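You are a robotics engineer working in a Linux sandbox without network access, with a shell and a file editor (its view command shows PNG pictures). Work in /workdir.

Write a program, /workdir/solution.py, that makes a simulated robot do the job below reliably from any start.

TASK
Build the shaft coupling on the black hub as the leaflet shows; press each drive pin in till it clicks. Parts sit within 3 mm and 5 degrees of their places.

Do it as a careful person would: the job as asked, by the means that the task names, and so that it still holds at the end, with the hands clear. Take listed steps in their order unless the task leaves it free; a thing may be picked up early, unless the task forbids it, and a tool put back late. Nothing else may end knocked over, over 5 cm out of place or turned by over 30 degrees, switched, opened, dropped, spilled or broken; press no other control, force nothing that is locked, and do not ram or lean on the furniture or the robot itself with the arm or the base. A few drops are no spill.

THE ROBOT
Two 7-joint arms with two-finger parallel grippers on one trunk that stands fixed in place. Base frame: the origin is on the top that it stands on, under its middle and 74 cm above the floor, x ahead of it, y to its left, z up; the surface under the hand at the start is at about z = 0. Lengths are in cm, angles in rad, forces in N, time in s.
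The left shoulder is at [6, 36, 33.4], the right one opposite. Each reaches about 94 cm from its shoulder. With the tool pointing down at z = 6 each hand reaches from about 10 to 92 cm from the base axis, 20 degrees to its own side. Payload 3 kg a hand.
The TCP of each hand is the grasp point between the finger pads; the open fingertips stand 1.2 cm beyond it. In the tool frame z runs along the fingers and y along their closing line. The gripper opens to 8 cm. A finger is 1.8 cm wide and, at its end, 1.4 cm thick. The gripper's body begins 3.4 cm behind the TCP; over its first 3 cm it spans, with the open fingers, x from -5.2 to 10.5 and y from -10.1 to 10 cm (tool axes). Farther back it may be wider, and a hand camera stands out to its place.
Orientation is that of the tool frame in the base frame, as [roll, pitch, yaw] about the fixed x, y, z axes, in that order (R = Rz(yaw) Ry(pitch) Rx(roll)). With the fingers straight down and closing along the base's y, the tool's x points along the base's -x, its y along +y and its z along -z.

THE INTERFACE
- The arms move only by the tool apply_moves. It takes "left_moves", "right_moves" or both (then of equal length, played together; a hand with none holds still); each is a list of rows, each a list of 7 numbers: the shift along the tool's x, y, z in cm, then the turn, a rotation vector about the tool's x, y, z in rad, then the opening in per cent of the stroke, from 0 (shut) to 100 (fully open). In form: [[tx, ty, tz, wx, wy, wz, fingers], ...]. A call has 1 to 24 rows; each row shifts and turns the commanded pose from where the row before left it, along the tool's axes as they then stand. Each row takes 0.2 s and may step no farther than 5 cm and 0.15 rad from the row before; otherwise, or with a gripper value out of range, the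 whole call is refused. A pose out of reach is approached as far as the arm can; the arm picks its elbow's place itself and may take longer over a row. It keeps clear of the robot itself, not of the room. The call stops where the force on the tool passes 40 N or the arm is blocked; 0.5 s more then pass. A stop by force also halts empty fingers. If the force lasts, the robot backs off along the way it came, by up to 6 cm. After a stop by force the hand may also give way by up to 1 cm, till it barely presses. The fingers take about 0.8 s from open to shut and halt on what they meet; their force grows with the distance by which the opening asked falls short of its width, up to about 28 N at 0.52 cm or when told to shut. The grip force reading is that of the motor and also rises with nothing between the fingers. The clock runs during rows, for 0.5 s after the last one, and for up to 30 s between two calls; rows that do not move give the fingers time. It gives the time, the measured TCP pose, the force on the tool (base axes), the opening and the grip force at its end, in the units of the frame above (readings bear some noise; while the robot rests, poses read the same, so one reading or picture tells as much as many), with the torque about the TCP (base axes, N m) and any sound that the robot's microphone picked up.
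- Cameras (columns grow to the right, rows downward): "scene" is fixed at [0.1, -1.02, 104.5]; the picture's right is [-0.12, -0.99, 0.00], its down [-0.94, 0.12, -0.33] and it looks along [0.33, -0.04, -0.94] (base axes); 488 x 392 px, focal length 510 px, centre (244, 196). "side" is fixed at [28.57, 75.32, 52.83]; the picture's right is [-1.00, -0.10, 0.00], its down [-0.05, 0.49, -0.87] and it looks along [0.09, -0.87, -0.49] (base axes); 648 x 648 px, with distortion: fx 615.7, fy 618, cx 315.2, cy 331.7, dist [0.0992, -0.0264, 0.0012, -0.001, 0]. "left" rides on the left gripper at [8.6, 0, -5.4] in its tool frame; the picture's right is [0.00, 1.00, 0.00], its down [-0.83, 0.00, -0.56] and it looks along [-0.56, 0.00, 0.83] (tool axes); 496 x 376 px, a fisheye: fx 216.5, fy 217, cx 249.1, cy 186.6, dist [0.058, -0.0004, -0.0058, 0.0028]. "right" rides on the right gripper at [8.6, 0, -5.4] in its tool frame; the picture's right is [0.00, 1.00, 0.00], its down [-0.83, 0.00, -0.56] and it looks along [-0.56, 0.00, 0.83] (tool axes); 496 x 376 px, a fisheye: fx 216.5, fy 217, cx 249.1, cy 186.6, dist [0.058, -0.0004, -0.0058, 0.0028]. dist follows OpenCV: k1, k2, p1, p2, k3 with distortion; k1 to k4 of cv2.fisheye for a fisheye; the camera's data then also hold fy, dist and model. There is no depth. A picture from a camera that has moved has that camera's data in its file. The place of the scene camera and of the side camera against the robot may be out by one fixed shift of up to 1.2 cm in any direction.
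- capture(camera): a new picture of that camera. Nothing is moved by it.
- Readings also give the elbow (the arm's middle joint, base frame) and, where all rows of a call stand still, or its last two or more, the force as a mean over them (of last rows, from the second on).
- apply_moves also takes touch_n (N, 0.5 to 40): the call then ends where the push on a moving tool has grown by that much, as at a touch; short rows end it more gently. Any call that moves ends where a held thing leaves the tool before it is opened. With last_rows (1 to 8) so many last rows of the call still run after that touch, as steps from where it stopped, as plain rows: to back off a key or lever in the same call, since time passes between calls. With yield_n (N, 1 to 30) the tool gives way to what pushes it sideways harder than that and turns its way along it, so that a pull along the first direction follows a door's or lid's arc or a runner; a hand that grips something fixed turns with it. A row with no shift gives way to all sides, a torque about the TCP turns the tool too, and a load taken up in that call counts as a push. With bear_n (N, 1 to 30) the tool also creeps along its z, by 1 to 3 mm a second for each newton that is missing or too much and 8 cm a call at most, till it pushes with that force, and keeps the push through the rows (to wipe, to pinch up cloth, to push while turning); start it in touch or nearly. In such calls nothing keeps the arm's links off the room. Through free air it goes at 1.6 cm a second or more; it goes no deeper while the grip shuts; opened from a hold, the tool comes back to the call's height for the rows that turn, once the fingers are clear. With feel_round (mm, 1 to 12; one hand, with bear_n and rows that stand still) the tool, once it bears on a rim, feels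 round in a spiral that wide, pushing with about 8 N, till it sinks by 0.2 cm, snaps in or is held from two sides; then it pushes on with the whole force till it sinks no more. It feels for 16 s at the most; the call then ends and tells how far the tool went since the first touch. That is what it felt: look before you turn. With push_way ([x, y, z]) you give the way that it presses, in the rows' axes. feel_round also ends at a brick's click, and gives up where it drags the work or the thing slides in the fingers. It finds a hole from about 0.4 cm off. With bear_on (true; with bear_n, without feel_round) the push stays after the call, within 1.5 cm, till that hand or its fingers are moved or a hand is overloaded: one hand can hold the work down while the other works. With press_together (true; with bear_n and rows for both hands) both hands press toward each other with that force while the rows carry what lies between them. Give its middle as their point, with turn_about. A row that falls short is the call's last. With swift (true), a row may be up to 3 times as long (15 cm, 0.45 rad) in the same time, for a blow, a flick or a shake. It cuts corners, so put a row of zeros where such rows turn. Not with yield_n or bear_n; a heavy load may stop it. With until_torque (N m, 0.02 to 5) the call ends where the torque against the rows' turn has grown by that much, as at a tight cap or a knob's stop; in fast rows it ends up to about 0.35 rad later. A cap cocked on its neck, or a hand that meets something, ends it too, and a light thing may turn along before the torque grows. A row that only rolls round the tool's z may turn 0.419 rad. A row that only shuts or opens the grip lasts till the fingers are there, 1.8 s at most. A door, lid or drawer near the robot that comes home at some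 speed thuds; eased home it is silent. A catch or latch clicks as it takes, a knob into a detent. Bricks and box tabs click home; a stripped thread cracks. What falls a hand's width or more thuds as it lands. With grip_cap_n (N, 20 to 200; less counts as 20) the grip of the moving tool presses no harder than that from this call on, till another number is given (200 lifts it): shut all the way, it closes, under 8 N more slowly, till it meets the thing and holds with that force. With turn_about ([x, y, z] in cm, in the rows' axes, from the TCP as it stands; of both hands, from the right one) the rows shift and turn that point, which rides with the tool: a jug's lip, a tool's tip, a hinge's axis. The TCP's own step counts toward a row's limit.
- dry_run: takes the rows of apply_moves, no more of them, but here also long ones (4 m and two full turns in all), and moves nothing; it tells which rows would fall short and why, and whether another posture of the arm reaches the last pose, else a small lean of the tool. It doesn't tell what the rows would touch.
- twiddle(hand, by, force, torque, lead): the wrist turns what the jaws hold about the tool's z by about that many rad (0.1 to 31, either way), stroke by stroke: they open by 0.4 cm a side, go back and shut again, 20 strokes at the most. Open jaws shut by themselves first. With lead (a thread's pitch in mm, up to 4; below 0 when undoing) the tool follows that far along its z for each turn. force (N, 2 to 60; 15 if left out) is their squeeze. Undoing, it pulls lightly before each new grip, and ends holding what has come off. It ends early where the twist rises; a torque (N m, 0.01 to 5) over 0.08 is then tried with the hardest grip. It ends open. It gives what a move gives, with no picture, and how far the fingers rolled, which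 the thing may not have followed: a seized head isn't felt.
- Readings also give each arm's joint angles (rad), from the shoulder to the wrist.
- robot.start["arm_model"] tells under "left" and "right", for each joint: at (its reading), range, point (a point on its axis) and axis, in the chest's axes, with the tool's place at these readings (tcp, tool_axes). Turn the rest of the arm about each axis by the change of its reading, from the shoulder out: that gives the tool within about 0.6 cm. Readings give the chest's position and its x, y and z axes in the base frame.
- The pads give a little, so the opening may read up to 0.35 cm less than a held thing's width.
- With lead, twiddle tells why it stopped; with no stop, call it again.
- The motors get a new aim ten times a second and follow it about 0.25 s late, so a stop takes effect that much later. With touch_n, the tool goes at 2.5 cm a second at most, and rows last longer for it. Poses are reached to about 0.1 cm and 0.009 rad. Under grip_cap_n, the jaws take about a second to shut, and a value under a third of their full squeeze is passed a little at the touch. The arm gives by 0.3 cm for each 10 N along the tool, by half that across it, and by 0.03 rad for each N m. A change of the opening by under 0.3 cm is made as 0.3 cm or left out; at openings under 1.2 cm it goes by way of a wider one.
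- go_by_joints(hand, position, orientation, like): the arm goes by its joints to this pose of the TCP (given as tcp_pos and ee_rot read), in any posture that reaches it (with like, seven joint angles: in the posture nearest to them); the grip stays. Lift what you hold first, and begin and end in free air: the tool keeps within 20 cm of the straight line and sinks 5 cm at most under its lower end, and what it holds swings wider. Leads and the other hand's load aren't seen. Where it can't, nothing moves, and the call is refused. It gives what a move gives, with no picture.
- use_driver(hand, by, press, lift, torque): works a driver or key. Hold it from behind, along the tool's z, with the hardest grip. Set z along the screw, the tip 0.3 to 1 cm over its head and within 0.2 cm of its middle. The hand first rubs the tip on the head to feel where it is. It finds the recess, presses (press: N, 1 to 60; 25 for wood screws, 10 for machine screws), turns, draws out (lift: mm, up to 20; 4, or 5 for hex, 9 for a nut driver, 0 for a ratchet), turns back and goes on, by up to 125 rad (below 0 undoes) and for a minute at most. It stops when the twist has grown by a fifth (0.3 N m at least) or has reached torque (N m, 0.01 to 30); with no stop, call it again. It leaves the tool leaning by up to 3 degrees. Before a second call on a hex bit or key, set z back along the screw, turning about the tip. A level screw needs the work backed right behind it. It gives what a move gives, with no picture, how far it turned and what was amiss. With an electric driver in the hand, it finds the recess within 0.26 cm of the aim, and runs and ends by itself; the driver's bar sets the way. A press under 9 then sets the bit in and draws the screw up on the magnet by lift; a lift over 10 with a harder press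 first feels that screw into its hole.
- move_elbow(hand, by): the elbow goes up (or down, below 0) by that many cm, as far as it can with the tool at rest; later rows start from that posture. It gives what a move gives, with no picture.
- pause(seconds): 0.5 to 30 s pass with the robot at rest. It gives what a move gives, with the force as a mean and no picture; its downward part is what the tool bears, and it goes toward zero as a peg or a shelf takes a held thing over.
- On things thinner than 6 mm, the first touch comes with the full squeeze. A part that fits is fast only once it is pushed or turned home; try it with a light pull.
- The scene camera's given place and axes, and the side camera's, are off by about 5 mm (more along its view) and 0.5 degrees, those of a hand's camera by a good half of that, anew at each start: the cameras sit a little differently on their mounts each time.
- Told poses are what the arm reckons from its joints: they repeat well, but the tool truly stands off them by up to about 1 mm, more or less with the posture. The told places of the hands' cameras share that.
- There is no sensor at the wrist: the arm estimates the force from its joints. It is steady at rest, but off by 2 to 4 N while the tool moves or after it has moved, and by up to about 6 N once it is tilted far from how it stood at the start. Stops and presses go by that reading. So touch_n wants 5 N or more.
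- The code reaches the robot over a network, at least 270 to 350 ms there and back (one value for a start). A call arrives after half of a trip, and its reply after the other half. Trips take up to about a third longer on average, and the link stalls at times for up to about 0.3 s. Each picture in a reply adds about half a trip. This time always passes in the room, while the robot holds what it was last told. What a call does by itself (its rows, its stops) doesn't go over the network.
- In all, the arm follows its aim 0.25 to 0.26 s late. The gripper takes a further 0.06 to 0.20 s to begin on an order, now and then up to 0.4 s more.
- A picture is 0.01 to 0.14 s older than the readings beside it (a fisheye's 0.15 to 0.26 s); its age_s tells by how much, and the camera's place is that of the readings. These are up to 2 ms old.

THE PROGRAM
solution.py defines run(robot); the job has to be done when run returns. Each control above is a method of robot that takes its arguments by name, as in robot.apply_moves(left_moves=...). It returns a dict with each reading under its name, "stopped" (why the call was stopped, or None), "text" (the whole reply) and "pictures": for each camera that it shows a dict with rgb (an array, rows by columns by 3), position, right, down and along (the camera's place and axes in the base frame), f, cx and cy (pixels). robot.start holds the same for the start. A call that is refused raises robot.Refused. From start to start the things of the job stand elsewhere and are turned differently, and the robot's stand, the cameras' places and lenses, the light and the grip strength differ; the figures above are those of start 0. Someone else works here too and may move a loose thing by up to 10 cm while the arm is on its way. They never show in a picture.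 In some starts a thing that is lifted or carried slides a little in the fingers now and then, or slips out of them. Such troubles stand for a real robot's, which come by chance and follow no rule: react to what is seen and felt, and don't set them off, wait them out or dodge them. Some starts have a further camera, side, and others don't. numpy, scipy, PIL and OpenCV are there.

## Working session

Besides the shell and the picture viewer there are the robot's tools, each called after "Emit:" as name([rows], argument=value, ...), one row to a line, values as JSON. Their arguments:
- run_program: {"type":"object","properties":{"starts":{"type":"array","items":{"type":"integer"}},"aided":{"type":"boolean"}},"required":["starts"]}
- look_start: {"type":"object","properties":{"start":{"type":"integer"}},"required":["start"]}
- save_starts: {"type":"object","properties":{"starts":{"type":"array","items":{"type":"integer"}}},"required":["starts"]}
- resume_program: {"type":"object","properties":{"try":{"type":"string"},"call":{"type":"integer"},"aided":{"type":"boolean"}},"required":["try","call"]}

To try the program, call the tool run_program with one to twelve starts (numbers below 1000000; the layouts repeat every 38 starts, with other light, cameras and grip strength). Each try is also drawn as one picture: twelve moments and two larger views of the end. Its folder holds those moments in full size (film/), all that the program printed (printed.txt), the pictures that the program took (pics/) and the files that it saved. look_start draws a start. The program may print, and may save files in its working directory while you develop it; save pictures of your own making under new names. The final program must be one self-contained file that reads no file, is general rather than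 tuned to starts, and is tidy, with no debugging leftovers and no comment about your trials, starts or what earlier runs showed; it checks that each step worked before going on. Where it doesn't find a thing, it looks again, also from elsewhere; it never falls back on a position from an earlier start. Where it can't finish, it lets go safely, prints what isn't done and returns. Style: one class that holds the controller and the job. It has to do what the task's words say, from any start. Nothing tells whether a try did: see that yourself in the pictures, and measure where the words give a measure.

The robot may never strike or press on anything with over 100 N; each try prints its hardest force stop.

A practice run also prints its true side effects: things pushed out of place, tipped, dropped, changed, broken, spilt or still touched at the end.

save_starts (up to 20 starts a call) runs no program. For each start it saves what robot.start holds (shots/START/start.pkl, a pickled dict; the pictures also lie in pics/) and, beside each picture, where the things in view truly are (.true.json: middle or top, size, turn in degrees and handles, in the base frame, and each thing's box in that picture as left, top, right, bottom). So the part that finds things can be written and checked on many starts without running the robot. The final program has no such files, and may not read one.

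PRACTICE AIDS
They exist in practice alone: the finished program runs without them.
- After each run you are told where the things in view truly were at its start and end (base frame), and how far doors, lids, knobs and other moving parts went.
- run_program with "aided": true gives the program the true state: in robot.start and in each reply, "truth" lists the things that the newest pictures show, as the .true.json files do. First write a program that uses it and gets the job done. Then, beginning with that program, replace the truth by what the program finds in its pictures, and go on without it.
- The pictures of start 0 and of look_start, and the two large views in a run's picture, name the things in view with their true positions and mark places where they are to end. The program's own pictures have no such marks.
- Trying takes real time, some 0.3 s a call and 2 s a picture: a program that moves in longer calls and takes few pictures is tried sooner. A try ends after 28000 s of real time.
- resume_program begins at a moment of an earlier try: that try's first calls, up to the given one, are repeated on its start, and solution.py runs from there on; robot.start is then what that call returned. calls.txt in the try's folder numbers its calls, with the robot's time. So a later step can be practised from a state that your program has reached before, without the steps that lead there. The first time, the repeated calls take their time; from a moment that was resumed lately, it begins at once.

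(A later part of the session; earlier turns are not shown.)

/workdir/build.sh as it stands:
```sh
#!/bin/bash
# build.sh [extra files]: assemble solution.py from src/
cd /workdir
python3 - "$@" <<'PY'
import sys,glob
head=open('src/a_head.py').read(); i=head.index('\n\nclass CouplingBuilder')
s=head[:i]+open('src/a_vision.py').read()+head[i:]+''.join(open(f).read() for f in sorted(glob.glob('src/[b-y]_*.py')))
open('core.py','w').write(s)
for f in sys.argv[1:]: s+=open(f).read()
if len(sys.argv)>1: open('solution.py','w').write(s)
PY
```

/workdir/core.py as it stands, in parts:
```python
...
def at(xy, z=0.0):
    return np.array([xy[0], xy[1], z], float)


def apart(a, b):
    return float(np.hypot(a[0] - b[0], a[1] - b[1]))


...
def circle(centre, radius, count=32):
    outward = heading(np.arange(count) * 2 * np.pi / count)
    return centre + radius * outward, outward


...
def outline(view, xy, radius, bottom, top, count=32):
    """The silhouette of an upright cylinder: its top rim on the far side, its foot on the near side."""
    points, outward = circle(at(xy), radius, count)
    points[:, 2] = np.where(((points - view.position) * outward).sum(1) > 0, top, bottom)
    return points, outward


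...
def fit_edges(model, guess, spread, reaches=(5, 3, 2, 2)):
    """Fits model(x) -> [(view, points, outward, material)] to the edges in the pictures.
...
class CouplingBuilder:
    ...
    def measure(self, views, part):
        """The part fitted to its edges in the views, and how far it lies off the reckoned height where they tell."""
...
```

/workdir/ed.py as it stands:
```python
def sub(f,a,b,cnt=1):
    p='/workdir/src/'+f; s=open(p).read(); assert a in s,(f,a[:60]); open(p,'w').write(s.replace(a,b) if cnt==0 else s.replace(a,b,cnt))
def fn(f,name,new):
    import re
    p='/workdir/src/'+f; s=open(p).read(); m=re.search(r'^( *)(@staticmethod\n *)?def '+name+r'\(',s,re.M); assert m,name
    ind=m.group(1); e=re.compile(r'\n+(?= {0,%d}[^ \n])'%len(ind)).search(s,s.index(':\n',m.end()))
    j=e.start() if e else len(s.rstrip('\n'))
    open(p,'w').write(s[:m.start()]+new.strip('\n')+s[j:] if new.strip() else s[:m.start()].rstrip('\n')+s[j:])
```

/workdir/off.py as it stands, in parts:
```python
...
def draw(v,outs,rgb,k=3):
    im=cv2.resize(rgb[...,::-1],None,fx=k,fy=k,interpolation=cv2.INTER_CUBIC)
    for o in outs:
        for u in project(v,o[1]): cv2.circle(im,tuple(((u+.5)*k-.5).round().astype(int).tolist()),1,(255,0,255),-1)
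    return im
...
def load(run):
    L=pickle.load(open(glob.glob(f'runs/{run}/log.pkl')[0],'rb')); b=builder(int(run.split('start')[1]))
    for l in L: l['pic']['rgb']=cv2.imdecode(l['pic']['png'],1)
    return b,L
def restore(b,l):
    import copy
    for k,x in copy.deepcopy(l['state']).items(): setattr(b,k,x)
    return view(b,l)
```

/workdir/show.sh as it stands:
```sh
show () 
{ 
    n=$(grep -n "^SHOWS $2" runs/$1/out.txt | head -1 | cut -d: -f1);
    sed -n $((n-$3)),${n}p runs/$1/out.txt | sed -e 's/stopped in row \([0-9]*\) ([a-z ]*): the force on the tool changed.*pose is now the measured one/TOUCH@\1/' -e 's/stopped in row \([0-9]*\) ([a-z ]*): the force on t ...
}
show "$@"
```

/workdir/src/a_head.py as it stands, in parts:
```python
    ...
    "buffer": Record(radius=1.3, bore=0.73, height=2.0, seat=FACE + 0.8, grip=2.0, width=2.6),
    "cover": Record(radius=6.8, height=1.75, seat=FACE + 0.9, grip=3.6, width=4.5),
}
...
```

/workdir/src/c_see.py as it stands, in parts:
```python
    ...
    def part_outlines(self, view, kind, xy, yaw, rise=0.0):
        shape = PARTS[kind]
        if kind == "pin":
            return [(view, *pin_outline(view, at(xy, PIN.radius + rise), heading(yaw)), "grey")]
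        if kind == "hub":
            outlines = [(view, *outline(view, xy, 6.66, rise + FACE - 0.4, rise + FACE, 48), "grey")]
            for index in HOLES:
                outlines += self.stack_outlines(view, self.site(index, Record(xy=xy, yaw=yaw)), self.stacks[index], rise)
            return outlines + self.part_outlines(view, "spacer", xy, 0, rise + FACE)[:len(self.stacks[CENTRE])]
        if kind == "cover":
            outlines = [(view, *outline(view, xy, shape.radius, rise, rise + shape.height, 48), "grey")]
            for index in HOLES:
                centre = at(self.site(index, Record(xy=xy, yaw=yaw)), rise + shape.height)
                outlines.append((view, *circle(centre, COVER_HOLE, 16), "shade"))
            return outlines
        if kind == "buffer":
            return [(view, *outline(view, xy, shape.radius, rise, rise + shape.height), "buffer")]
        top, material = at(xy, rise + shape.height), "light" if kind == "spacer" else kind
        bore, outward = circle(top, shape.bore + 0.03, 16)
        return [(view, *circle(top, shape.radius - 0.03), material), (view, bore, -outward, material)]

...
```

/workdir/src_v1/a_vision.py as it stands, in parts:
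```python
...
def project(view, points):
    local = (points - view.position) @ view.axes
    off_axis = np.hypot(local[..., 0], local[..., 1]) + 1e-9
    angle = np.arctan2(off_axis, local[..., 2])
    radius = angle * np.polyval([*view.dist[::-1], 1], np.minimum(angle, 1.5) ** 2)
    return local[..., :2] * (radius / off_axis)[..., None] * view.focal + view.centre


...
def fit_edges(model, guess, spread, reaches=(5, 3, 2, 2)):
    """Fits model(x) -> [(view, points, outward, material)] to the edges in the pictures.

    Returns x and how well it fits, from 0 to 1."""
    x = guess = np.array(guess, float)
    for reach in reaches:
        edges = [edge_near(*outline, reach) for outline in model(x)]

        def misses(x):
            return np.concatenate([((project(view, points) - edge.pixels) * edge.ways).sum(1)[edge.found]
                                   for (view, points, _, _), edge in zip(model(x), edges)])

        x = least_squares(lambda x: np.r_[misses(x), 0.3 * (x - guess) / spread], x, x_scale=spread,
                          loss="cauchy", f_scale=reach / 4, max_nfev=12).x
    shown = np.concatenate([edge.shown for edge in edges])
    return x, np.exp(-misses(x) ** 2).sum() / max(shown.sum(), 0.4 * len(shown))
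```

View /workdir/start0/pics/000_side.png

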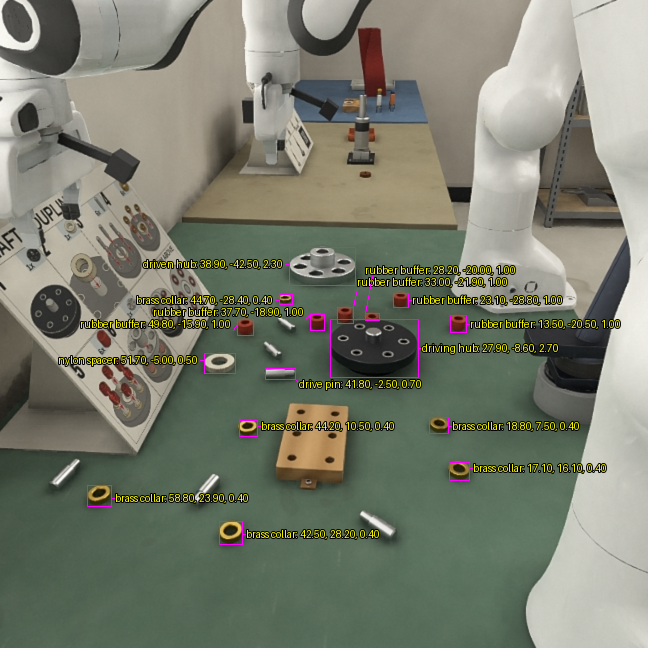

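```bash
cd /workdir; ls runs | tail -20; ls runs/017_start0 | head; ./show.sh 017_start0 "buffer 2" 22; grep -c . runs/017_start0/out.txt; tail -40 runs/017_start0/out.txt | cut -c1-200
```

```text
010_start2
010_start3
010_start9
011_start0
012_start0
013_start0
013_start3
013_start9
014_start10
014_start17
014_start6
014_start7
015_start6
016_start6
017_start0
017_start3
017_start4
017_start6
017_start7
017_start9
calls.txt
film
film.png
log.pkl
out.txt
pics
printed.txt
solution.py
     m buffer 1 [ 33.06 -21.91] 0.0 rise -0.0 fit 0.47 ('err',[0.06,-0.01])
     m buffer 2 [ 33.06 -21.88] 0.0 rise -0.39 fit 0.65 ('err',[0.06,0.02])
437 1002.9 pick/grip/lower l [33.0,-21.91,2.45] F [0.1,0.7,1.4] w 4.07 0.1 
438 1004.4 pick/grip/lower l [32.98,-21.92,1.91] F [1.0,-0.3,2.4] w 4.07 0.0 
439 1005.9 pick/grip/close_on/f l [32.97,-21.92,1.92] F [1.0,-0.3,2.4] w 2.77 0.1 
440 1008.0 pick/grip/close_on/f l [33.05,-21.91,1.9] F [0.7,-0.7,1.4] w 2.27 9.0 
441 1009.6 pick/withdraw l [33.02,-21.83,10.47] F [-0.7,-0.5,1.7] w 2.27 9.5 <buffer [ 0.02 -0.02  0.87] 0>
442 1012.4 seat/hub/go l [22.4,-8.58,13.01] F [0.1,0.6,1.1] w 2.27 9.3 [ 1.1  0.2  0.1  2.5 -0.   0.5 -1.9] <buffer [0.1  0.02 0.91] 1>
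     m hub 1 [27.71 -8.55] 0.009 rise -0.12 fit 0.66 ('err',[0.01,0.05])
INHAND buffer [0.03 0.   2.29] [-1.27 -0.    0.78] 0.0 0.98
444 1014.3 seat/go l [25.29,-4.48,10.48] F [-0.8,0.7,1.2] w 2.27 9.1 [ 1.1  0.2 -0.   2.6  0.   0.4 -2. ] <buffer [0.11 0.02 0.88] 0>
445 1015.5 seat/thread/lower l [25.28,-4.53,9.66] F [0.4,-0.2,2.0] w 2.27 9.3 <buffer [ 0.12 -0.03  0.86] 0>
446 1018.7 seat/thread/lower l [25.33,-4.55,8.4] F [0.2,-1.1,1.5] w 2.52 17.8 TOUCH@12 <buffer [0.07 0.05 0.9 ] 3>
SHORT buffer False [ 0.02 -0.01  1.63]
447 1027.7 seat/thread l [25.19,-4.69,6.46] F [0.6,0.8,2.3] w 2.52 18.3 : [-0.07,-0.14,-0.06]  <buffer [0.11 0.02 0.86] 1>
448 1029.3 seat/release/f l [25.19,-4.69,6.46] F [0.4,-0.7,1.5] w 3.23 0.1 
449 1030.6 seat/withdraw l [25.14,-4.68,10.53] F [0.4,-1.7,1.6] w 3.23 0.0 
450 1031.8 seat/hub/go l [22.33,-8.66,13.03] F [0.3,-0.2,1.3] w 3.23 0.0 [ 1.1  0.2  0.1  2.5 -0.   0.5 -1.9] 
     m hub 1 [27.69 -8.54] 0.015 rise -0.08 fit 0.59 ('err',[-0.01,0.06])
SHOWS buffer 2 False -0.31 [1.0,1.0,1.0,0.0,0.0,0.0] [([0.0,-0.16,5.6],0)]
873
648 1397.5 persist/fit/pick/grip/lower/move r [38.67, -42.41, 3.69] F [-0.5, 0.8, 1.6] w 6.01 0.0 
649 1399.0 persist/fit/pick/grip/close_on/set_fingers/move r [38.62, -42.4, 3.66] F [-0.9, -1.1, 0.9] w 5.0 28.4 
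650 1401.5 persist/fit/pick/grip/close_on/release/set_fingers/move r [38.64, -42.39, 3.65] F [-1.2, 0.7, 1.3] w 5.5 0.0 
TROUBLE the right hand has not got hold of the cover
651 1403.1 persist/clear_hands/withdraw/move r [38.58, -42.37, 10.56] F [-1.9, -1.6, -1.3] w 5.5 0.0 
652 1409.2 persist/fit/pick/look_at/travel/follow r [39.57, -45.02, 21.36] F [0.6, -0.2, -0.5] w 5.5 0.0 [-0.3 -0.4 -0.   2.9 -0.   0.7  1. ] 
653 persist/fit/pick/look_at/look right PIC
654 1411.7 persist/fit/pick/travel/follow r [38.67, -42.31, 9.11] F [1.0, -2.2, 1.5] w 5.5 0.0 [-0.2 -0.   0.   2.9 -0.   0.2  1. ] 
655 persist/fit/pick/look right PIC
     m cover 1 [ 38.58 -42.23] 0.33 rise 0.02 fit 0.55 ('err', [-0.02, 0.17])
     m cover 2 [ 38.58 -42.31] 0.329 rise 0.11 fit 0.65 ('err', [-0.02, 0.09])
656 1415.3 persist/fit/pick/grip/lower/move r [38.64, -42.34, 4.21] F [0.6, -0.3, 1.1] w 6.01 0.0 
657 1416.5 persist/fit/pick/grip/lower/move r [38.59, -42.34, 3.7] F [0.9, -0.2, -0.3] w 6.01 0.0 
658 1418.5 persist/fit/pick/grip/close_on/set_fingers/move r [38.58, -42.34, 3.71] F [1.0, -0.1, -0.9] w 5.0 28.2 
659 1420.1 persist/fit/pick/grip/close_on/release/set_fingers/move r [38.59, -42.34, 3.7] F [-0.4, -0.6, -1.2] w 5.48 0.0 
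TROUBLE the right hand has not got hold of the cover
660 1421.7 persist/clear_hands/withdraw/move r [38.53, -42.31, 10.48] F [-0.9, -0.5, -0.6] w 5.48 0.0 
661 1423.5 persist/fit/pick/look_at/travel/follow r [39.48, -44.98, 21.33] F [-0.5, -0.7, -0.3] w 5.48 0.1 [-0.3 -0.4 -0.   2.9 -0.   0.7  1. ] 
662 persist/fit/pick/look_at/look right PIC
663 1426.0 persist/fit/pick/travel/follow r [38.64, -42.3, 9.13] F [0.2, 0.7, -0.2] w 5.48 0.0 [-0.2 -0.   0.   2.9 -0.   0.2  1.1] 
664 persist/fit/pick/look right PIC
     m cover 1 [ 38.51 -42.27] 0.327 rise 0.03 fit 0.55 ('err', [-0.09, 0.13])
     m cover 2 [ 38.57 -42.31] 0.324 rise 0.1 fit 0.64 ('err', [-0.03, 0.09])
665 1429.5 persist/fit/pick/grip/lower/move r [38.64, -42.32, 4.24] F [-1.5, -0.1, 1.5] w 5.98 0.0 
666 1430.8 persist/fit/pick/grip/lower/move r [38.63, -42.35, 3.72] F [-1.0, 0.6, 0.5] w 5.98 0.0 
667 1433.0 persist/fit/pick/grip/close_on/set_fingers/move r [38.59, -42.34, 3.7] F [-2.0, 1.2, 3.2] w 5.0 27.5 
668 1434.6 persist/fit/pick/grip/close_on/release/set_fingers/move r [38.6, -42.35, 3.69] F [-1.0, -0.4, 0.9] w 5.5 0.0 
TROUBLE the right hand has not got hold of the cover
Traceback (most recent call last):
  File "solution.py", line 1292, in run
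    try: b.build()
         ~~~~~~~^^
  File "solution.py", line 1233, in build
    self.persist(self.fit, kind, index)
    ~~~~~~~~~~~~^^^^^^^^^^^^^^^^^^^^^^^
  File "solution.py", line 1225, in persist
    raise RuntimeError("gave up after twelve tries")
RuntimeError: gave up after twelve tries

WALL {'apply_moves': 1158.9558839797974, 'go_by_joints': 702.0024471282959, 'capture': 228.2332525253296} 2152.5265526771545 57.136196131 Fri Dec 25 03:44:20 2026
```

```bash
cd /workdir; ./build.sh; cat > t.py <<'E'
from off import *
import sys
def variants(b):
    def mk(lo,hi,r,bore=None,mat='buffer'):
        def f(view,xy,rise):
            o=[(view,*outline(view,xy,r,rise+lo,rise+hi),'buffer')]
            if bore:
                p,w=circle(at(xy,rise+2.0),bore,16); o.append((view,p,-w,mat))
            return o
        return f
    return dict(old=mk(0,2,1.3),ch=mk(.25,1.75,1.3),ch2=mk(.15,1.85,1.28),chb=mk(.25,1.75,1.3,.75),chb2=mk(.2,1.8,1.29,.78))
res=collections.defaultdict(list)
for run in ['017_start0','017_start3','017_start4','017_start7']:
    b,L=load(run)
    for k,l in enumerate(L):
        if l['who'].endswith('pick/look') and L[k-1]['who'].endswith('pick/look_at/look'):
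            T=[t for t in l['truth'] if 'buffer' in t['name'] and apart(t['centre'],l['pose'][0])<1 and t['centre'][2]<2]
            if not T: continue
            t=np.array(T[0]['centre'][:2])
            v1=restore(b,L[k-1]); v2=restore(b,l)
            for name,f in variants(b).items():
                for nm,vs,sp in (('2',[v1,v2],.15),('2f',[v1,v2],.001),('1',[v1],.001),('near',[v2],.001)):
                    x,fit=fit_edges(lambda x:[o for v in vs for o in f(v,x[:2],x[2])],[*(t+.1),0],[.5,.5,sp],(4,2.5,2))
                    R_=l['pose'][1]; e=R_.T@at(x[:2]-t)
                    res[name,nm].append([e[0],e[1],x[2],fit])
for k,r in res.items():
    r=np.array(r); print(k,len(r),'mean',r.mean(0),'sd',r.std(0))
E
python3 t.py
```

```text
('old', '2') 25 mean [-0.083 -0.018 -0.402  0.634] sd [0.097 0.081 0.128 0.043]
('old', '2f') 25 mean [-0.054 -0.021 -0.     0.448] sd [0.094 0.079 0.    0.032]
('old', '1') 25 mean [ 0.093 -0.034 -0.     0.579] sd [0.104 0.079 0.    0.047]
('old', 'near') 25 mean [-0.071  0.    -0.     0.454] sd [0.101 0.062 0.    0.059]
('ch', '2') 25 mean [-0.024 -0.019 -0.117  0.866] sd [0.091 0.079 0.102 0.037]
('ch', '2f') 25 mean [ 0.044 -0.02  -0.     0.785] sd [0.099 0.078 0.    0.102]
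('ch', '1') 25 mean [ 0.009 -0.032 -0.     0.799] sd [0.086 0.078 0.    0.086]
('ch', 'near') 25 mean [ 0.065 -0.011 -0.     0.943] sd [0.106 0.077 0.    0.031]
('ch2', '2') 25 mean [-0.042 -0.016 -0.18   0.868] sd [0.094 0.08  0.1   0.029]
('ch2', '2f') 25 mean [ 0.036 -0.026 -0.     0.74 ] sd [0.089 0.074 0.    0.103]
('ch2', '1') 25 mean [ 0.022 -0.033 -0.     0.795] sd [0.087 0.078 0.    0.078]
('ch2', 'near') 25 mean [ 0.062 -0.009 -0.     0.804] sd [0.101 0.077 0.    0.086]
('chb', '2') 25 mean [-0.035 -0.019 -0.172  0.814] sd [0.091 0.08  0.114 0.031]
('chb', '2f') 25 mean [ 0.054 -0.019 -0.     0.72 ] sd [0.099 0.077 0.    0.099]
('chb', '1') 25 mean [ 0.011 -0.033 -0.     0.754] sd [0.087 0.078 0.    0.083]
('chb', 'near') 25 mean [ 0.077 -0.011 -0.     0.845] sd [0.107 0.077 0.    0.036]
('chb2', '2') 25 mean [-0.048 -0.016 -0.178  0.775] sd [0.093 0.08  0.104 0.029]
('chb2', '2f') 25 mean [ 0.053 -0.018 -0.     0.666] sd [0.1   0.076 0.    0.091]
('chb2', '1') 25 mean [ 0.003 -0.03  -0.     0.664] sd [0.087 0.082 0.    0.077]
('chb2', 'near') 25 mean [ 0.071 -0.01  -0.     0.786] sd [0.105 0.077 0.    0.059]
```

```bash
cd /workdir; grep -H "^SHOWS buffer" runs/017*/out.txt | sed 's/runs.017_//; s/.out.txt:SHOWS//' | cut -c1-130; grep -h "^SHORT" runs/017*/out.txt | awk '{k=$2; z=$NF; gsub(/\]/,"",z); if (z=="") z=$(NF-1); a[k]=a[k]" "z} END {for (k in a) print k, a[k]}'
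```

```text
start0 buffer 0 False -0.33 [1.0, 0.0, 0.0, 0.0, 0.0, 0.0] [([0.04, -0.1, 5.6], 0)]
start0 buffer 1 False -0.25 [1.0, 1.0, 0.0, 0.0, 0.0, 0.0] [([-0.07, -0.13, 5.6], 0)]
start0 buffer 2 False -0.31 [1.0, 1.0, 1.0, 0.0, 0.0, 0.0] [([0.0, -0.16, 5.6], 0)]
start0 buffer 3 False 0.08 [1.0, 1.0, 1.0, 1.0, 0.0, 0.0] [([0.01, 0.03, 5.6], 0)]
start0 buffer 4 False 0.13 [1.0, 1.0, 1.0, 1.0, 1.0, 0.0] [([-0.12, -0.05, 5.6], 0)]
start0 buffer 5 True -0.27 [1.0, 1.0, 1.0, 1.0, 1.0, 1.0] [([-0.06, -0.14, 5.6], 0)]
start3 buffer 0 False -0.32 [1.0, 0.0, 0.0, 0.0, 0.0, 0.0] [([-0.02, -0.08, 5.6], 0)]
start3 buffer 1 False 0.15 [1.0, 1.0, 0.0, 0.0, 0.0, 0.0] [([-0.07, -0.18, 5.6], 0)]
start3 buffer 2 False -0.02 [1.0, 1.0, 1.0, 0.0, 0.0, 0.0] [([-0.05, -0.07, 5.6], 0)]
start3 buffer 3 False -0.34 [1.0, 1.0, 1.0, 1.0, 0.0, 0.0] [([-0.1, -0.12, 5.6], 0)]
start3 buffer 4 False -0.78 [1.0, 1.0, 1.0, 1.0, 1.0, 0.0] [([-0.08, -0.09, 5.6], 0)]
start3 buffer 5 False 0.24 [1.0, 1.0, 1.0, 1.0, 1.0, 1.0] [([0.01, -0.1, 5.6], 0)]
start4 buffer 0 False -0.12 [1.0, 0.0, 0.0, 0.0, 0.0, 0.0] [([-0.02, -0.05, 5.6], 0)]
start4 buffer 1 False -0.03 [1.0, 1.0, 0.0, 0.0, 0.0, 0.0] [([0.07, 0.15, 5.6], 0)]
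start4 buffer 2 False 0.34 [1.0, 1.0, 1.0, 0.0, 0.0, 0.0] [([0.08, -0.02, 5.6], 0)]
start4 buffer 3 False -0.33 [1.0, 1.0, 1.0, 1.0, 0.0, 0.0] [([0.03, 0.23, 5.6], 0)]
start4 buffer 4 False 0.02 [1.0, 1.0, 1.0, 1.0, 0.9, 0.0] [([-0.12, 0.0, 5.6], 0)]
start4 buffer 5 False 0.34 [1.0, 0.8, 1.0, 1.0, 1.0, 1.0] [([-0.09, -0.1, 5.6], 0)]
start6 buffer 0 False -0.35 [1.0, 0.0, 0.0, 0.0, 0.0, 0.0] [([0.05, -0.01, 5.6], 0)]
start6 buffer 1 False 0.09 [1.0, 1.0, 0.0, 0.0, 0.0, 0.0] [([0.2, -0.01, 5.6], 0)]
start6 buffer 2 False 0.09 [1.0, 1.0, 1.0, 0.0, 0.0, 0.0] [([0.07, 0.01, 5.6], 0)]
start6 buffer 3 False -0.3 [1.0, 1.0, 1.0, 1.0, 0.0, 0.0] [([0.03, -0.09, 5.6], 0)]
start6 buffer 4 False -0.35 [1.0, 1.0, 1.0, 1.0, 1.0, 0.0] [([0.05, -0.01, 5.6], 0)]
start6 buffer 5 False -0.1 [1.0, 1.0, 1.0, 0.9, 1.0, 1.0] [([0.05, 0.09, 5.6], 0)]
start7 buffer 0 False -0.07 [0.9, 0.0, 0.0, 0.0, 0.0, 0.0] [([-0.12, 0.05, 5.6], 0)]
start7 buffer 1 False 0.19 [1.0, 1.0, 0.0, 0.0, 0.0, 0.0] [([0.05, 0.04, 5.6], 0)]
start7 buffer 2 False 0.22 [1.0, 1.0, 1.0, 0.0, 0.0, 0.0] [([-0.04, 0.07, 5.6], 0)]
start7 buffer 3 False 1.76 [1.0, 1.0, 1.0, 1.0, 0.0, 0.0] [([-0.11, 0.1, 7.1], 15)]
start7 buffer 4 False -0.48 [1.0, 1.0, 1.0, 1.0, 1.0, 0.0] [([-0.17, -0.01, 5.6], 0)]
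start7 buffer 5 False 0.25 [1.0, 1.0, 1.0, 1.0, 1.0, 1.0] [([0.07, -0.0, 5.6], 0)]
start9 buffer 0 False 0.0 [1.0, 0.0, 0.0, 0.0, 0.0, 0.0] [([-0.23, 0.02, 7.3], 25)]
start9 buffer 1 False 0.04 [1.0, 1.0, 0.0, 0.0, 0.0, 0.0] [([0.15, -0.01, 5.6], 0)]
start9 buffer 2 False 0.03 [1.0, 1.0, 1.0, 0.0, 0.0, 0.0] [([0.26, -0.02, 5.6], 0)]
start9 buffer 3 False -0.03 [1.0, 1.0, 1.0, 1.0, 0.0, 0.0] [([0.1, 0.11, 5.6], 1)]
start9 buffer 4 False -0.32 [1.0, 1.0, 1.0, 1.0, 1.0, 0.0] [([0.07, -0.07, 5.6], 0)]
start9 buffer 5 False 0.04 [1.0, 1.0, 1.0, 1.0, 1.0, 1.0] [([0.12, -0.1, 5.6], 0)]
spacer  0. 1.47 0.08 0.05 0.02 1.38
buffer  1.65 1.68 1.63 1.79 1.5 1.62 1.15 1.64 1.07 1.63 1.68 1.65 1.21 1.94 1.51 1.63 1.98 1.52 1.55 1.55 1.44 1.58 1.67 -0.1 1.95 1.94 1.64 1.41 1.66 1.61 1.25 1.4 1.43 1.53 1.63 1.7
pin  1.12 1.38 1.59 1.47 1.3 1.43 0.72 1.19 1.44 0.86 1.35 1.25 1.41 0.82 0.76 0.79 0.81 1.15 0.79 1.24 0.92 0.72 0.76 0.76 1.52 1.26 1.54 1.28 1.38 1.34 1.25 1.12 0.83 1.16 1.31 1.31
collar  0.05 0.04 0.06 0.09 -0.03 -0.03 2.89 0.02 2.8 3.18 2.73 0.15 0.03 0.05 -0.04 0.02 2.84 0.01 2.57 0.05 0.07 0.07 0.07 0.06 0. 2.8 3.03 2.78 0.04 0.08 2.82 2.83 2.74 -0.11 -0.03 0.1
```

```bash
cd /workdir; grep -H -B3 "TROUBLE.*slipped" runs/01[3-7]*/out.txt | sed 's/runs.//; s/.out.txt//; s#persist/##; s#fit/##; s#/move##; s#look_at_hub/look_at#hub#; s#travel/follow#go#; s#set_fingers#f#; s#, #,#g' | cut -c1-210 | head -70; cat runs/017_start0/printed.txt | head
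```

```text
013_start3-135 269.0 seat/hub/travel/park/go r [39.99,-54.02,42.05] F [-0.2,-1.0,1.1] w 2.86 0.0 [-0.6 -0.6  0.1  2.4  0.   1.3 -0.2] 
013_start3-   REFUSED seat/hub/go left [25.5  4.7 13. ] [ 0.85 -0.1   0.18  2.83  0.04  0.41  1.41] it found no way there; nothing moved
013_start3-136 272.3 seat/hub/go/follow l [33.1,15.26,10.96] F [-0.2,-1.1,-0.1] w 0.0 30.6 [-0.4 -0.1  1.   2.8  1.   0.6 -1.3] stopped (left hand): the held thing left the tool; the commanded pose is now the m
013_start3:TROUBLE the pin slipped out of the left hand
--
017_start3-213 443.7 pick/withdraw l [48.89,38.99,10.5] F [1.2,0.6,-1.5] w 1.26 40.0 
017_start3-214 445.0 hand_over/go l [48.91,39.02,16.49] F [0.4,0.0,0.0] w 1.26 40.2 [-0.1 -0.   0.   2.6  0.   0.6 -2. ] 
017_start3-215 446.6 hand_over/go l [53.33,26.7,17.17] F [1.0,-2.7,0.6] w 0.0 31.2 [ 0.   0.1  0.1  2.4  0.1  0.6 -1.7] heard: thud stopped (left hand): the held thing left the tool; the commanded pose is now t
017_start3:TROUBLE the pin slipped out of the left hand
--
017_start4-144 327.8 pick/grip/lower l [38.73,34.32,1.26] F [0.4,-0.5,1.2] w 2.92 0.0 
017_start4-145 329.5 pick/grip/close_on/f l [38.74,34.31,1.27] F [1.0,-1.2,1.4] w 1.27 33.8 
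017_start4-146 331.3 pick/withdraw l [38.7,34.23,10.5] F [1.3,0.3,-1.8] w 0.0 25.6 stopped in row 4 (left hand): the held thing left the tool; the commanded pose is now the measured one 
017_start4:TROUBLE the pin slipped out of the left hand
--
017_start4-218 490.4 pick/grip/close_on/f r [43.75,-4.62,1.59] F [0.4,0.6,0.3] w 1.27 34.0 
017_start4-219 492.1 pick/withdraw r [43.72,-4.63,10.57] F [0.2,0.5,-1.7] w 1.27 33.6 
017_start4-220 494.1 hand_over/go r [43.37,8.38,15.1] F [1.3,0.8,-1.7] w 0.0 26.4 [ 0.8  0.3  0.1  2.3  0.1  0.4 -0.4] heard: thud stopped (right hand): the held thing left the tool; the commanded pose is now t
017_start4:TROUBLE the pin slipped out of the right hand
--
017_start6-447 974.5 pick/grip/lower l [22.05,-11.13,1.92] F [0.2,1.5,-1.8] w 4.13 0.0 
017_start6-448 975.9 pick/grip/close_on/f l [22.06,-11.13,1.93] F [0.2,1.5,-1.8] w 2.73 0.1 
017_start6-449 977.6 pick/grip/close_on/f l [22.06,-11.12,1.94] F [0.3,1.3,-1.7] w 2.2 8.5 stopped in row 2 (left hand): the held thing left the tool; the commanded pose is now the measured one 
017_start6:TROUBLE the None slipped out of the left hand
--
017_start6-480 1032.8 pick/grip/lower l [30.23,-24.05,1.96] F [0.3,-1.9,-0.9] w 4.13 0.0 
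017_start6-481 1034.3 pick/grip/close_on/f l [30.23,-24.05,1.97] F [0.2,-1.8,-0.9] w 2.73 0.2 
017_start6-482 1036.3 pick/grip/close_on/f l [30.23,-24.05,1.94] F [0.7,-1.6,0.0] w 2.08 0.5 stopped in row 2 (left hand): the held thing left the tool; the commanded pose is now the measured one 
017_start6:TROUBLE the None slipped out of the left hand
--
017_start6-496 1067.5 set_aside/pick/grip/lower l [10.99,-6.61,1.91] F [1.2,-2.3,-1.0] w 4.06 0.0 
017_start6-497 1069.1 set_aside/pick/grip/close_on/f l [10.95,-6.62,1.91] F [1.0,-2.4,-1.3] w 2.76 0.0 
017_start6-498 1071.1 set_aside/pick/grip/close_on/f l [10.95,-6.62,1.9] F [1.1,-2.5,-1.4] w 1.85 30.0 stopped in row 2 (left hand): the held thing left the tool; the commanded pose is now the measured one 
017_start6:TROUBLE the None slipped out of the left hand
--
017_start6-562 1193.3 set_aside/pick/grip/lower l [24.25,-31.05,1.94] F [-0.3,-0.6,-1.2] w 4.12 0.1 
017_start6-563 1194.8 set_aside/pick/grip/close_on/f l [24.26,-31.04,1.92] F [-0.2,-0.7,-1.1] w 2.72 0.1 
017_start6-564 1197.0 set_aside/pick/grip/close_on/f l [24.27,-31.05,1.9] F [-0.2,-0.6,-0.9] w 2.17 4.4 stopped in row 2 (left hand): the held thing left the tool; the commanded pose is now the measured one 
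017_start6:TROUBLE the None slipped out of the left hand
the right hand has not got hold of the cover
the right hand has not got hold of the cover
the right hand has not got hold of the cover
the right hand has not got hold of the cover
the right hand has not got hold of the cover
the right hand has not got hold of the cover
the right hand has not got hold of the cover
the right hand has not got hold of the cover
the right hand has not got hold of the cover
the right hand has not got hold of the cover
```

```bash
cd /workdir; python3 - <<'E'
from ed import *
sub('a_head.py','grip=3.6, width=4.5)','grip=3.6, width=5.0)')
sub('c_see.py','outline(view, xy, shape.radius, rise, rise + shape.height), "buffer")]','outline(view, xy, shape.radius, rise + 0.25, rise + shape.height - 0.25), "buffer")]')
E
./build.sh; cat > t.py <<'E'
from off import *
res=collections.defaultdict(list)
for run in ['017_start0','017_start3','017_start4','017_start7','017_start9']:
    b,L=load(run)
    for k,l in enumerate(L):
        if l['who'].endswith('seat/look_at_hub/look_at/look'):
            v=restore(b,l); n=sum(map(len,b.stacks))
            t=np.array([t for t in l['truth'] if 'driving' in t['name']][0]['centre'][:2])
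            h=b.hub
            for nm,sp in (('free',.15),('fix',.001)):
                x,fit=fit_edges(lambda x:b.part_outlines(v,'hub',x[:2],*x[2:]),[*h.xy,h.yaw,0],[.5,.5,.2,sp],(7,4,2.5,2))
                e=l['pose'][1].T@at(x[:2]-t)
                res[(n+2)//3,nm].append([e[0],e[1],x[3],fit])
for k,r in sorted(res.items()):
    r=np.array(r); print(k,len(r),'mean',r.mean(0),'sd',r.std(0),r[:,3].min().round(2))
E
python3 t.py
```

```text
(0, 'fix') 5 mean [ 0.003 -0.017 -0.     0.841] sd [0.054 0.16  0.001 0.047] 0.8
(0, 'free') 5 mean [ 0.001 -0.017 -0.006  0.847] sd [0.06  0.16  0.025 0.04 ] 0.81
(1, 'fix') 30 mean [-0.008 -0.015 -0.032  0.798] sd [0.073 0.117 0.072 0.047] 0.72
(1, 'free') 30 mean [-0.007 -0.015 -0.031  0.803] sd [0.075 0.117 0.079 0.044] 0.73
(2, 'fix') 30 mean [-0.001  0.018 -0.036  0.738] sd [0.083 0.103 0.066 0.036] 0.66
(2, 'free') 30 mean [-0.003  0.018 -0.042  0.746] sd [0.08  0.102 0.07  0.034] 0.66
(3, 'fix') 30 mean [-0.016  0.007 -0.012  0.677] sd [0.098 0.111 0.037 0.041] 0.58
(3, 'free') 30 mean [-0.017  0.007 -0.019  0.684] sd [0.098 0.111 0.047 0.037] 0.62
(4, 'fix') 30 mean [ 0.043  0.001 -0.058  0.625] sd [0.114 0.104 0.095 0.042] 0.55
(4, 'free') 30 mean [ 0.04   0.    -0.082  0.636] sd [0.109 0.104 0.089 0.037] 0.57
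(5, 'fix') 30 mean [ 0.003 -0.005 -0.112  0.627] sd [0.089 0.105 0.111 0.042] 0.55
(5, 'free') 30 mean [ 0.001 -0.005 -0.129  0.635] sd [0.089 0.106 0.098 0.042] 0.57
(6, 'fix') 30 mean [-0.013  0.014 -0.04   0.645] sd [0.108 0.114 0.075 0.049] 0.55
(6, 'free') 30 mean [-0.015  0.015 -0.043  0.651] sd [0.106 0.112 0.081 0.048] 0.58
(7, 'fix') 5 mean [ 0.04  -0.004 -0.021  0.688] sd [0.081 0.073 0.055 0.045] 0.65
(7, 'free') 5 mean [ 0.036 -0.003 -0.029  0.692] sd [0.079 0.073 0.058 0.046] 0.65
```

```bash
cd /workdir; python3 - <<'E'
from ed import *
sub('a_vision.py','''        x = least_squares(lambda x: np.r_[misses(x), 0.3 * (x - guess) / spread], x, x_scale=spread,
                          loss="cauchy", f_scale=reach / 4, max_nfev=12).x
''','''        def residuals(x):
            miss = misses(x) * 4 / reach
            return np.r_[reach / 4 * np.sign(miss) * np.sqrt(np.log1p(miss ** 2)), 0.3 * (x - guess) / spread]

        x = least_squares(residuals, x, x_scale=spread, max_nfev=12).x
''')
E
./build.sh; python3 t.py; cat > t2.py <<'E'
from off import *
b,L=load('017_start0')
ls=[l for l in L if l['who'].endswith('seat/look_at_hub/look_at/look')]
ims=[]
for l in (ls[20],ls[31]):
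    v=restore(b,l); h=b.measure([v],b.hub)
    im=draw(v,b.part_outlines(v,'hub',h.xy,h.yaw,h.rise),l['pic']['rgb'],3); c=((project(v,at(h.xy,4))+.5)*3).astype(int)
    ims.append(im[max(c[1]-400,0):,c[0]-400:c[0]+400][:750])
cv2.imwrite('v/a.png',np.hstack(ims))
E
python3 t2.py
```

```text
(0, 'fix') 5 mean [ 0.003 -0.017 -0.     0.841] sd [0.054 0.16  0.    0.046] 0.8
(0, 'free') 5 mean [ 0.001 -0.017 -0.006  0.847] sd [0.06  0.16  0.025 0.04 ] 0.81
(1, 'fix') 30 mean [ 0.    -0.017 -0.     0.762] sd [0.074 0.117 0.001 0.066] 0.57
(1, 'free') 30 mean [-0.007 -0.015 -0.031  0.803] sd [0.075 0.117 0.078 0.044] 0.73
(2, 'fix') 30 mean [ 0.006  0.017 -0.     0.702] sd [0.082 0.103 0.001 0.059] 0.48
(2, 'free') 30 mean [-0.003  0.018 -0.042  0.745] sd [0.08  0.102 0.07  0.034] 0.67
(3, 'fix') 30 mean [-0.015  0.007 -0.     0.667] sd [0.098 0.111 0.    0.044] 0.58
(3, 'free') 30 mean [-0.017  0.007 -0.019  0.684] sd [0.098 0.111 0.047 0.038] 0.62
(4, 'fix') 30 mean [ 0.05   0.007 -0.     0.578] sd [0.11  0.106 0.    0.08 ] 0.37
(4, 'free') 30 mean [ 0.04  -0.    -0.082  0.636] sd [0.109 0.104 0.089 0.037] 0.57
(5, 'fix') 30 mean [ 0.019 -0.008 -0.001  0.545] sd [0.094 0.106 0.    0.097] 0.37
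(5, 'free') 30 mean [ 0.001 -0.005 -0.129  0.636] sd [0.089 0.105 0.098 0.042] 0.57
(6, 'fix') 30 mean [-0.006  0.015 -0.     0.617] sd [0.113 0.115 0.001 0.068] 0.45
(6, 'free') 30 mean [-0.014  0.015 -0.043  0.65 ] sd [0.106 0.112 0.081 0.049] 0.58
(7, 'fix') 5 mean [ 0.048 -0.002 -0.     0.667] sd [0.08  0.077 0.001 0.055] 0.61
(7, 'free') 5 mean [ 0.035 -0.003 -0.029  0.693] sd [0.078 0.073 0.058 0.045] 0.65
```

View /workdir/v/a.png

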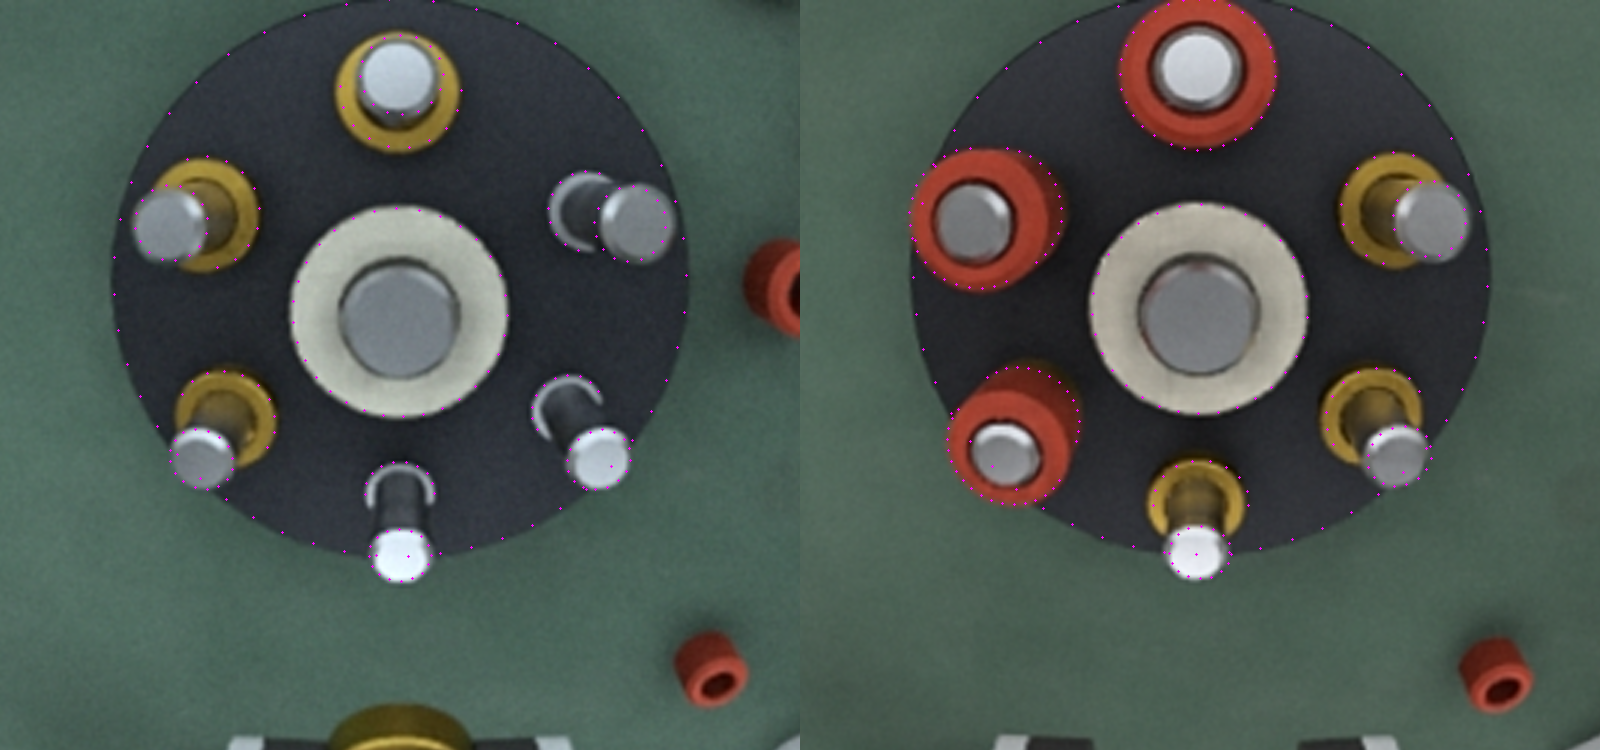

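```bash
cd /workdir; for s in 0 3 4 6 7 9; do echo "start $s: $(grep -h 'close_on' runs/017_start$s/out.txt | sed 's/.* w //' | awk '{printf "%s/%s ", $1,$2}' | cut -d' ' -f1-3,14-40)"; grep -h '<buffer' runs/017_start$s/out.txt | grep -E 'go|follow|withdraw' | sed 's/.* w //' | awk '{printf "%s/%s ", $1,$2}'; echo; done;  grep -h "^PRESS" runs/017*/out.txt | awk '{a[$2]=a[$2]" "$4":"$5} END {for (k in a) print k, a[k]}' | sed 's/False://g; s/True:/c/g'
```

```text
start 0: 4.41/27.9 1.28/27.1 1.3/28.2 1.28/27.6 1.32/27.9 2.25/28.4 2.29/28.2 2.31/27.7 2.29/27.5 2.31/27.9 2.29/27.6 2.77/0.1 2.29/8.7 2.77/0.0 2.27/7.7 2.77/0.1 2.27/9.0 2.73/0.0 2.27/8.7 2.79/0.1 2.27/7.0 2.75/0.1 2.31/9.1 2.75/0.0 2.27/8.1 2.77/0.0 2.25/7.9 4.83/28.0 5.52/0.0 5.0/28.2
2.27/7.9 2.27/8.0 2.27/8.5 2.27/8.2 2.44/12.5 2.27/7.3 2.27/7.4 2.27/7.0 2.44/17.3 2.27/9.5 2.27/9.3 2.27/9.1 2.52/17.8 2.27/9.1 2.27/8.8 2.27/9.1 2.27/8.2 2.27/7.8 2.27/7.6 2.27/7.3 2.27/7.0 2.31/9.0 2.31/8.7 2.31/8.3 2.31/8.7 2.29/8.7 2.5/19.4 2.27/7.2 2.27/7.1 2.27/7.2 2.25/7.8 2.25/8.4 2.25/8.1 2.25/8.8 2.42/13.8 
start 3: 2.28/40.1 2.38/40.4 2.79/0.2 1.29/40.1 1.26/39.9 1.26/40.0 1.26/39.6 4.42/39.7 1.26/40.0 1.29/40.1 1.29/39.9 1.26/39.9 1.29/39.9 2.24/39.7 2.24/39.8 2.31/40.1 2.24/39.8 2.31/40.0 2.28/40.0 2.79/0.0 2.28/7.4 2.72/0.0 2.28/6.7 2.79/0.0 2.28/8.4 2.75/0.1 2.28/8.6 2.72/0.1 2.28/7.1 2.79/0.1
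2.28/9.5 2.28/8.8 2.28/8.8 2.28/7.9 2.28/8.0 2.31/8.3 2.28/7.5 2.28/6.8 2.28/6.7 2.28/7.1 2.28/7.5 2.28/7.4 2.48/20.5 2.28/8.5 2.28/8.0 2.28/7.9 2.45/15.9 2.28/8.1 2.28/8.7 2.28/8.2 2.48/17.8 2.28/7.3 2.28/7.4 2.28/6.7 2.28/7.4 2.31/8.0 2.28/8.3 2.28/8.0 2.28/8.3 2.48/19.2 
start 4: 4.48/34.5 1.27/34.2 1.27/34.2 1.27/34.0 4.43/33.6 1.27/33.5 1.3/34.3 1.27/33.9 1.3/33.9 1.32/34.1 2.27/34.0 2.27/34.1 2.27/34.6 2.27/33.9 2.24/34.1 2.27/34.0 2.27/34.3 2.75/0.1 2.24/10.4 2.73/0.2 2.24/8.4 2.78/0.1 2.24/8.3 2.78/0.2 2.24/10.3 2.78/0.0 2.24/10.4 2.73/0.1 2.24/10.3 4.83/34.4
2.24/10.7 2.24/10.3 2.24/10.2 2.51/19.1 2.24/8.6 2.24/8.1 2.24/8.7 2.43/15.8 2.24/7.9 2.24/8.3 2.24/8.0 2.24/8.4 2.43/14.1 2.24/9.9 2.24/10.5 2.24/10.2 2.48/17.9 2.3/8.7 2.3/8.9 2.3/8.1 2.48/19.9 2.24/10.8 2.24/10.1 2.24/10.3 2.43/13.8 2.48/22.1 
start 6: 4.5/41.7 1.25/42.1 1.29/42.2 4.41/41.7 1.25/41.6 1.27/42.0 2.27/42.2 2.29/42.0 2.24/42.0 2.22/41.7 2.24/42.0 2.26/41.9 2.29/42.4 2.78/0.1 2.24/9.6 2.78/0.1 2.24/10.1 2.73/0.1 2.2/8.5 2.76/0.2 2.24/11.1 2.73/0.2 2.08/0.5 2.76/0.0 1.85/30.0 2.74/0.1 2.24/10.9 2.73/0.1 2.26/11.9 2.72/0.1
2.24/9.3 2.24/10.2 2.24/10.3 2.42/18.2 2.24/10.8 2.24/10.5 2.24/11.0 2.24/10.0 2.54/27.3 2.24/10.8 2.24/11.0 2.24/10.6 2.44/19.5 2.54/26.4 2.24/10.7 2.24/11.0 2.24/10.6 2.24/11.1 2.24/10.6 2.24/10.4 2.5/24.1 2.24/10.8 2.24/11.1 2.24/11.4 2.24/11.2 2.24/9.6 2.24/10.2 2.24/9.9 2.24/9.8 2.24/9.8 2.24/9.6 
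start 7: 4.41/41.4 1.26/40.9 1.29/40.9 1.29/41.2 2.28/41.0 2.28/41.1 2.22/41.3 2.28/41.2 2.31/41.1 2.25/40.6 2.25/40.8 2.76/0.2 2.28/8.2 2.7/0.1 2.28/7.7 2.79/0.1 2.25/7.5 2.76/0.1 2.28/8.8 2.79/0.1 2.28/8.0 2.79/0.1 2.28/8.9 4.83/41.1 5.52/0.1 4.83/40.7 5.52/0.0 4.83/40.9 5.52/0.0 4.98/41.3
2.28/8.7 2.28/8.5 2.28/8.5 2.46/16.6 2.28/7.6 2.28/7.6 2.28/7.5 2.43/15.8 2.49/21.4 2.25/7.3 2.25/7.2 2.25/7.7 2.28/7.9 2.49/19.3 2.28/8.2 2.28/8.0 2.28/8.3 2.25/7.8 2.49/22.5 2.28/7.8 2.28/8.4 2.28/8.0 2.28/8.1 2.28/8.9 2.28/8.6 2.28/8.5 2.28/8.1 2.52/21.5 
start 9: 2.38/32.5 4.46/31.7 1.27/32.1 1.3/32.3 2.25/31.9 2.31/32.0 2.29/31.8 2.27/31.7 2.3/31.9 2.27/31.7 2.79/0.0 2.31/7.2 2.79/0.0 2.31/7.1 2.78/0.1 2.31/7.3 2.74/0.1 2.3/8.2 2.7/0.0 2.33/7.7 2.72/0.1 2.33/7.2 2.73/0.0 2.34/6.5 2.74/0.1 2.3/7.4 2.74/0.1 2.33/6.9 2.73/0.0 2.31/6.1
2.31/6.9 2.31/6.3 2.31/6.5 2.3/5.8 2.31/7.5 2.31/7.7 2.31/7.9 2.31/7.5 2.48/13.0 2.54/16.1 2.31/7.1 2.31/7.0 2.31/7.1 2.3/8.1 2.3/8.2 2.3/8.1 2.3/8.2 2.5/14.3 2.52/15.1 2.33/7.2 2.33/7.0 2.33/7.0 2.33/7.1 2.33/6.8 2.33/7.1 2.48/13.7 2.34/6.6 2.34/6.5 2.34/6.9 2.31/7.3 2.31/8.0 2.31/7.5 2.31/7.3 2.46/12.8 2.33/7.5 2.33/7.9 2.33/7.4 2.31/6.2 2.31/6.1 2.31/5.8 2.31/5.8 
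buffer  0.13 0.15 0.23 0.24 0.32 0.34 0.34 0.34 1.46 0.09 0.09 0.19 0.22 0.22 1.71 1.76 0.27 0.25 0.04 0.03
pin  c0.04 0.41 0.33 c-0.0
collar  0.12
```

```bash
cd /workdir; grep -H "^PRESS pin" runs/017*/out.txt | cut -c1-80; grep -H "^SHOWS pin" runs/017*/out.txt | grep -v True | cut -c1-160; f=$(grep -l "^PRESS pin . False" runs/017*/out.txt | head -1); n=$(grep -n "^PRESS pin . False" $f | head -1 | cut -d: -f1); sed -n $((n-10)),$((n+10))p $f | sed -e 's/stopped in row \([0-9]*\) ([a-z ]*): the force on the tool changed[^<]*/TOUCH@\1 /' -e 's#persist/##; s#fit/##; s#/move##; s#look_at_hub/look_at#hub#; s#travel/follow#go#; s#set_fingers#f#; s#, #,#g' | cut -c1-150
```

```text
runs/017_start0/out.txt:PRESS pin 4 True 0.04
runs/017_start0/out.txt:PRESS pin 5 False 0.41
runs/017_start0/out.txt:PRESS pin 5 False 0.33
runs/017_start9/out.txt:PRESS pin 4 True -0.0
runs/017_start0/out.txt:SHOWS pin 5 False 0.33 [1.0, 1.0, 1.0, 1.0, 1.0, 1.0] []
265 628.2 seat/thread/lower l [30.03,-12.69,8.65] F [0.1,0.4,0.1] w 1.32 28.2 
266 630.5 seat/thread/lower l [30.04,-12.66,8.04] F [-0.2,-0.1,2.8] w 1.32 27.8 TOUCH@7 
SHORT pin False [ 0.01 -0.02  1.43]
267 638.0 seat/thread l [30.22,-13.18,6.95] F [0.2,0.1,2.4] w 1.32 28.1 the left tool went since the first touch: [0.17,-0.45,-1.09] stopped in row 5 
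268 640.8 seat/thread l [30.31,-13.32,6.76] F [-2.8,5.9,23.4] w 1.32 28.0 
269 643.3 seat/release/f l [30.29,-13.28,6.76] F [-0.6,0.2,2.4] w 2.02 0.1 
270 644.6 seat/press/withdraw l [30.21,-13.12,10.49] F [0.6,-0.5,1.2] w 2.02 0.1 
271 646.1 seat/press/f l [30.2,-13.15,10.59] F [1.3,-0.6,1.5] w 0.0 21.4 
272 647.5 seat/press/lower l [30.06,-12.61,9.41] F [0.1,0.2,0.2] w 0.0 21.0 
273 652.2 seat/press/lower l [30.05,-12.72,8.42] F [1.0,-0.3,3.3] w 0.0 20.9 TOUCH@19 
PRESS pin 5 False 0.41
274 653.3 seat/press/withdraw l [30.04,-12.6,10.59] F [0.7,-1.6,2.9] w 0.0 20.3 
275 654.4 seat/press/f l [30.04,-12.61,10.57] F [0.7,-1.7,2.9] w 0.0 21.3 
276 655.8 seat/press/lower l [30.04,-12.58,9.47] F [-1.0,0.0,1.5] w 0.0 21.1 
277 660.7 seat/press/lower l [30.07,-12.6,8.34] F [-0.8,-0.9,2.7] w 0.0 20.7 TOUCH@20 
PRESS pin 5 False 0.33
278 661.7 seat/withdraw l [29.97,-12.5,10.56] F [0.5,-1.3,1.4] w 0.0 20.5 
279 662.9 seat/hub/go l [30.3,-13.19,13.02] F [-0.4,-0.7,0.7] w 0.0 21.0 [ 1.1  0.3  0.   2.2 -0.   0.6  0. ] 
280 seat/hub/look left PIC
     m hub 1 [27.81 -8.55] -0.026 rise -0.06 fit 0.74 ('err',[0.01,0.05])
SHOWS pin 5 False 0.33 [1.0,1.0,1.0,1.0,1.0,1.0] []
```

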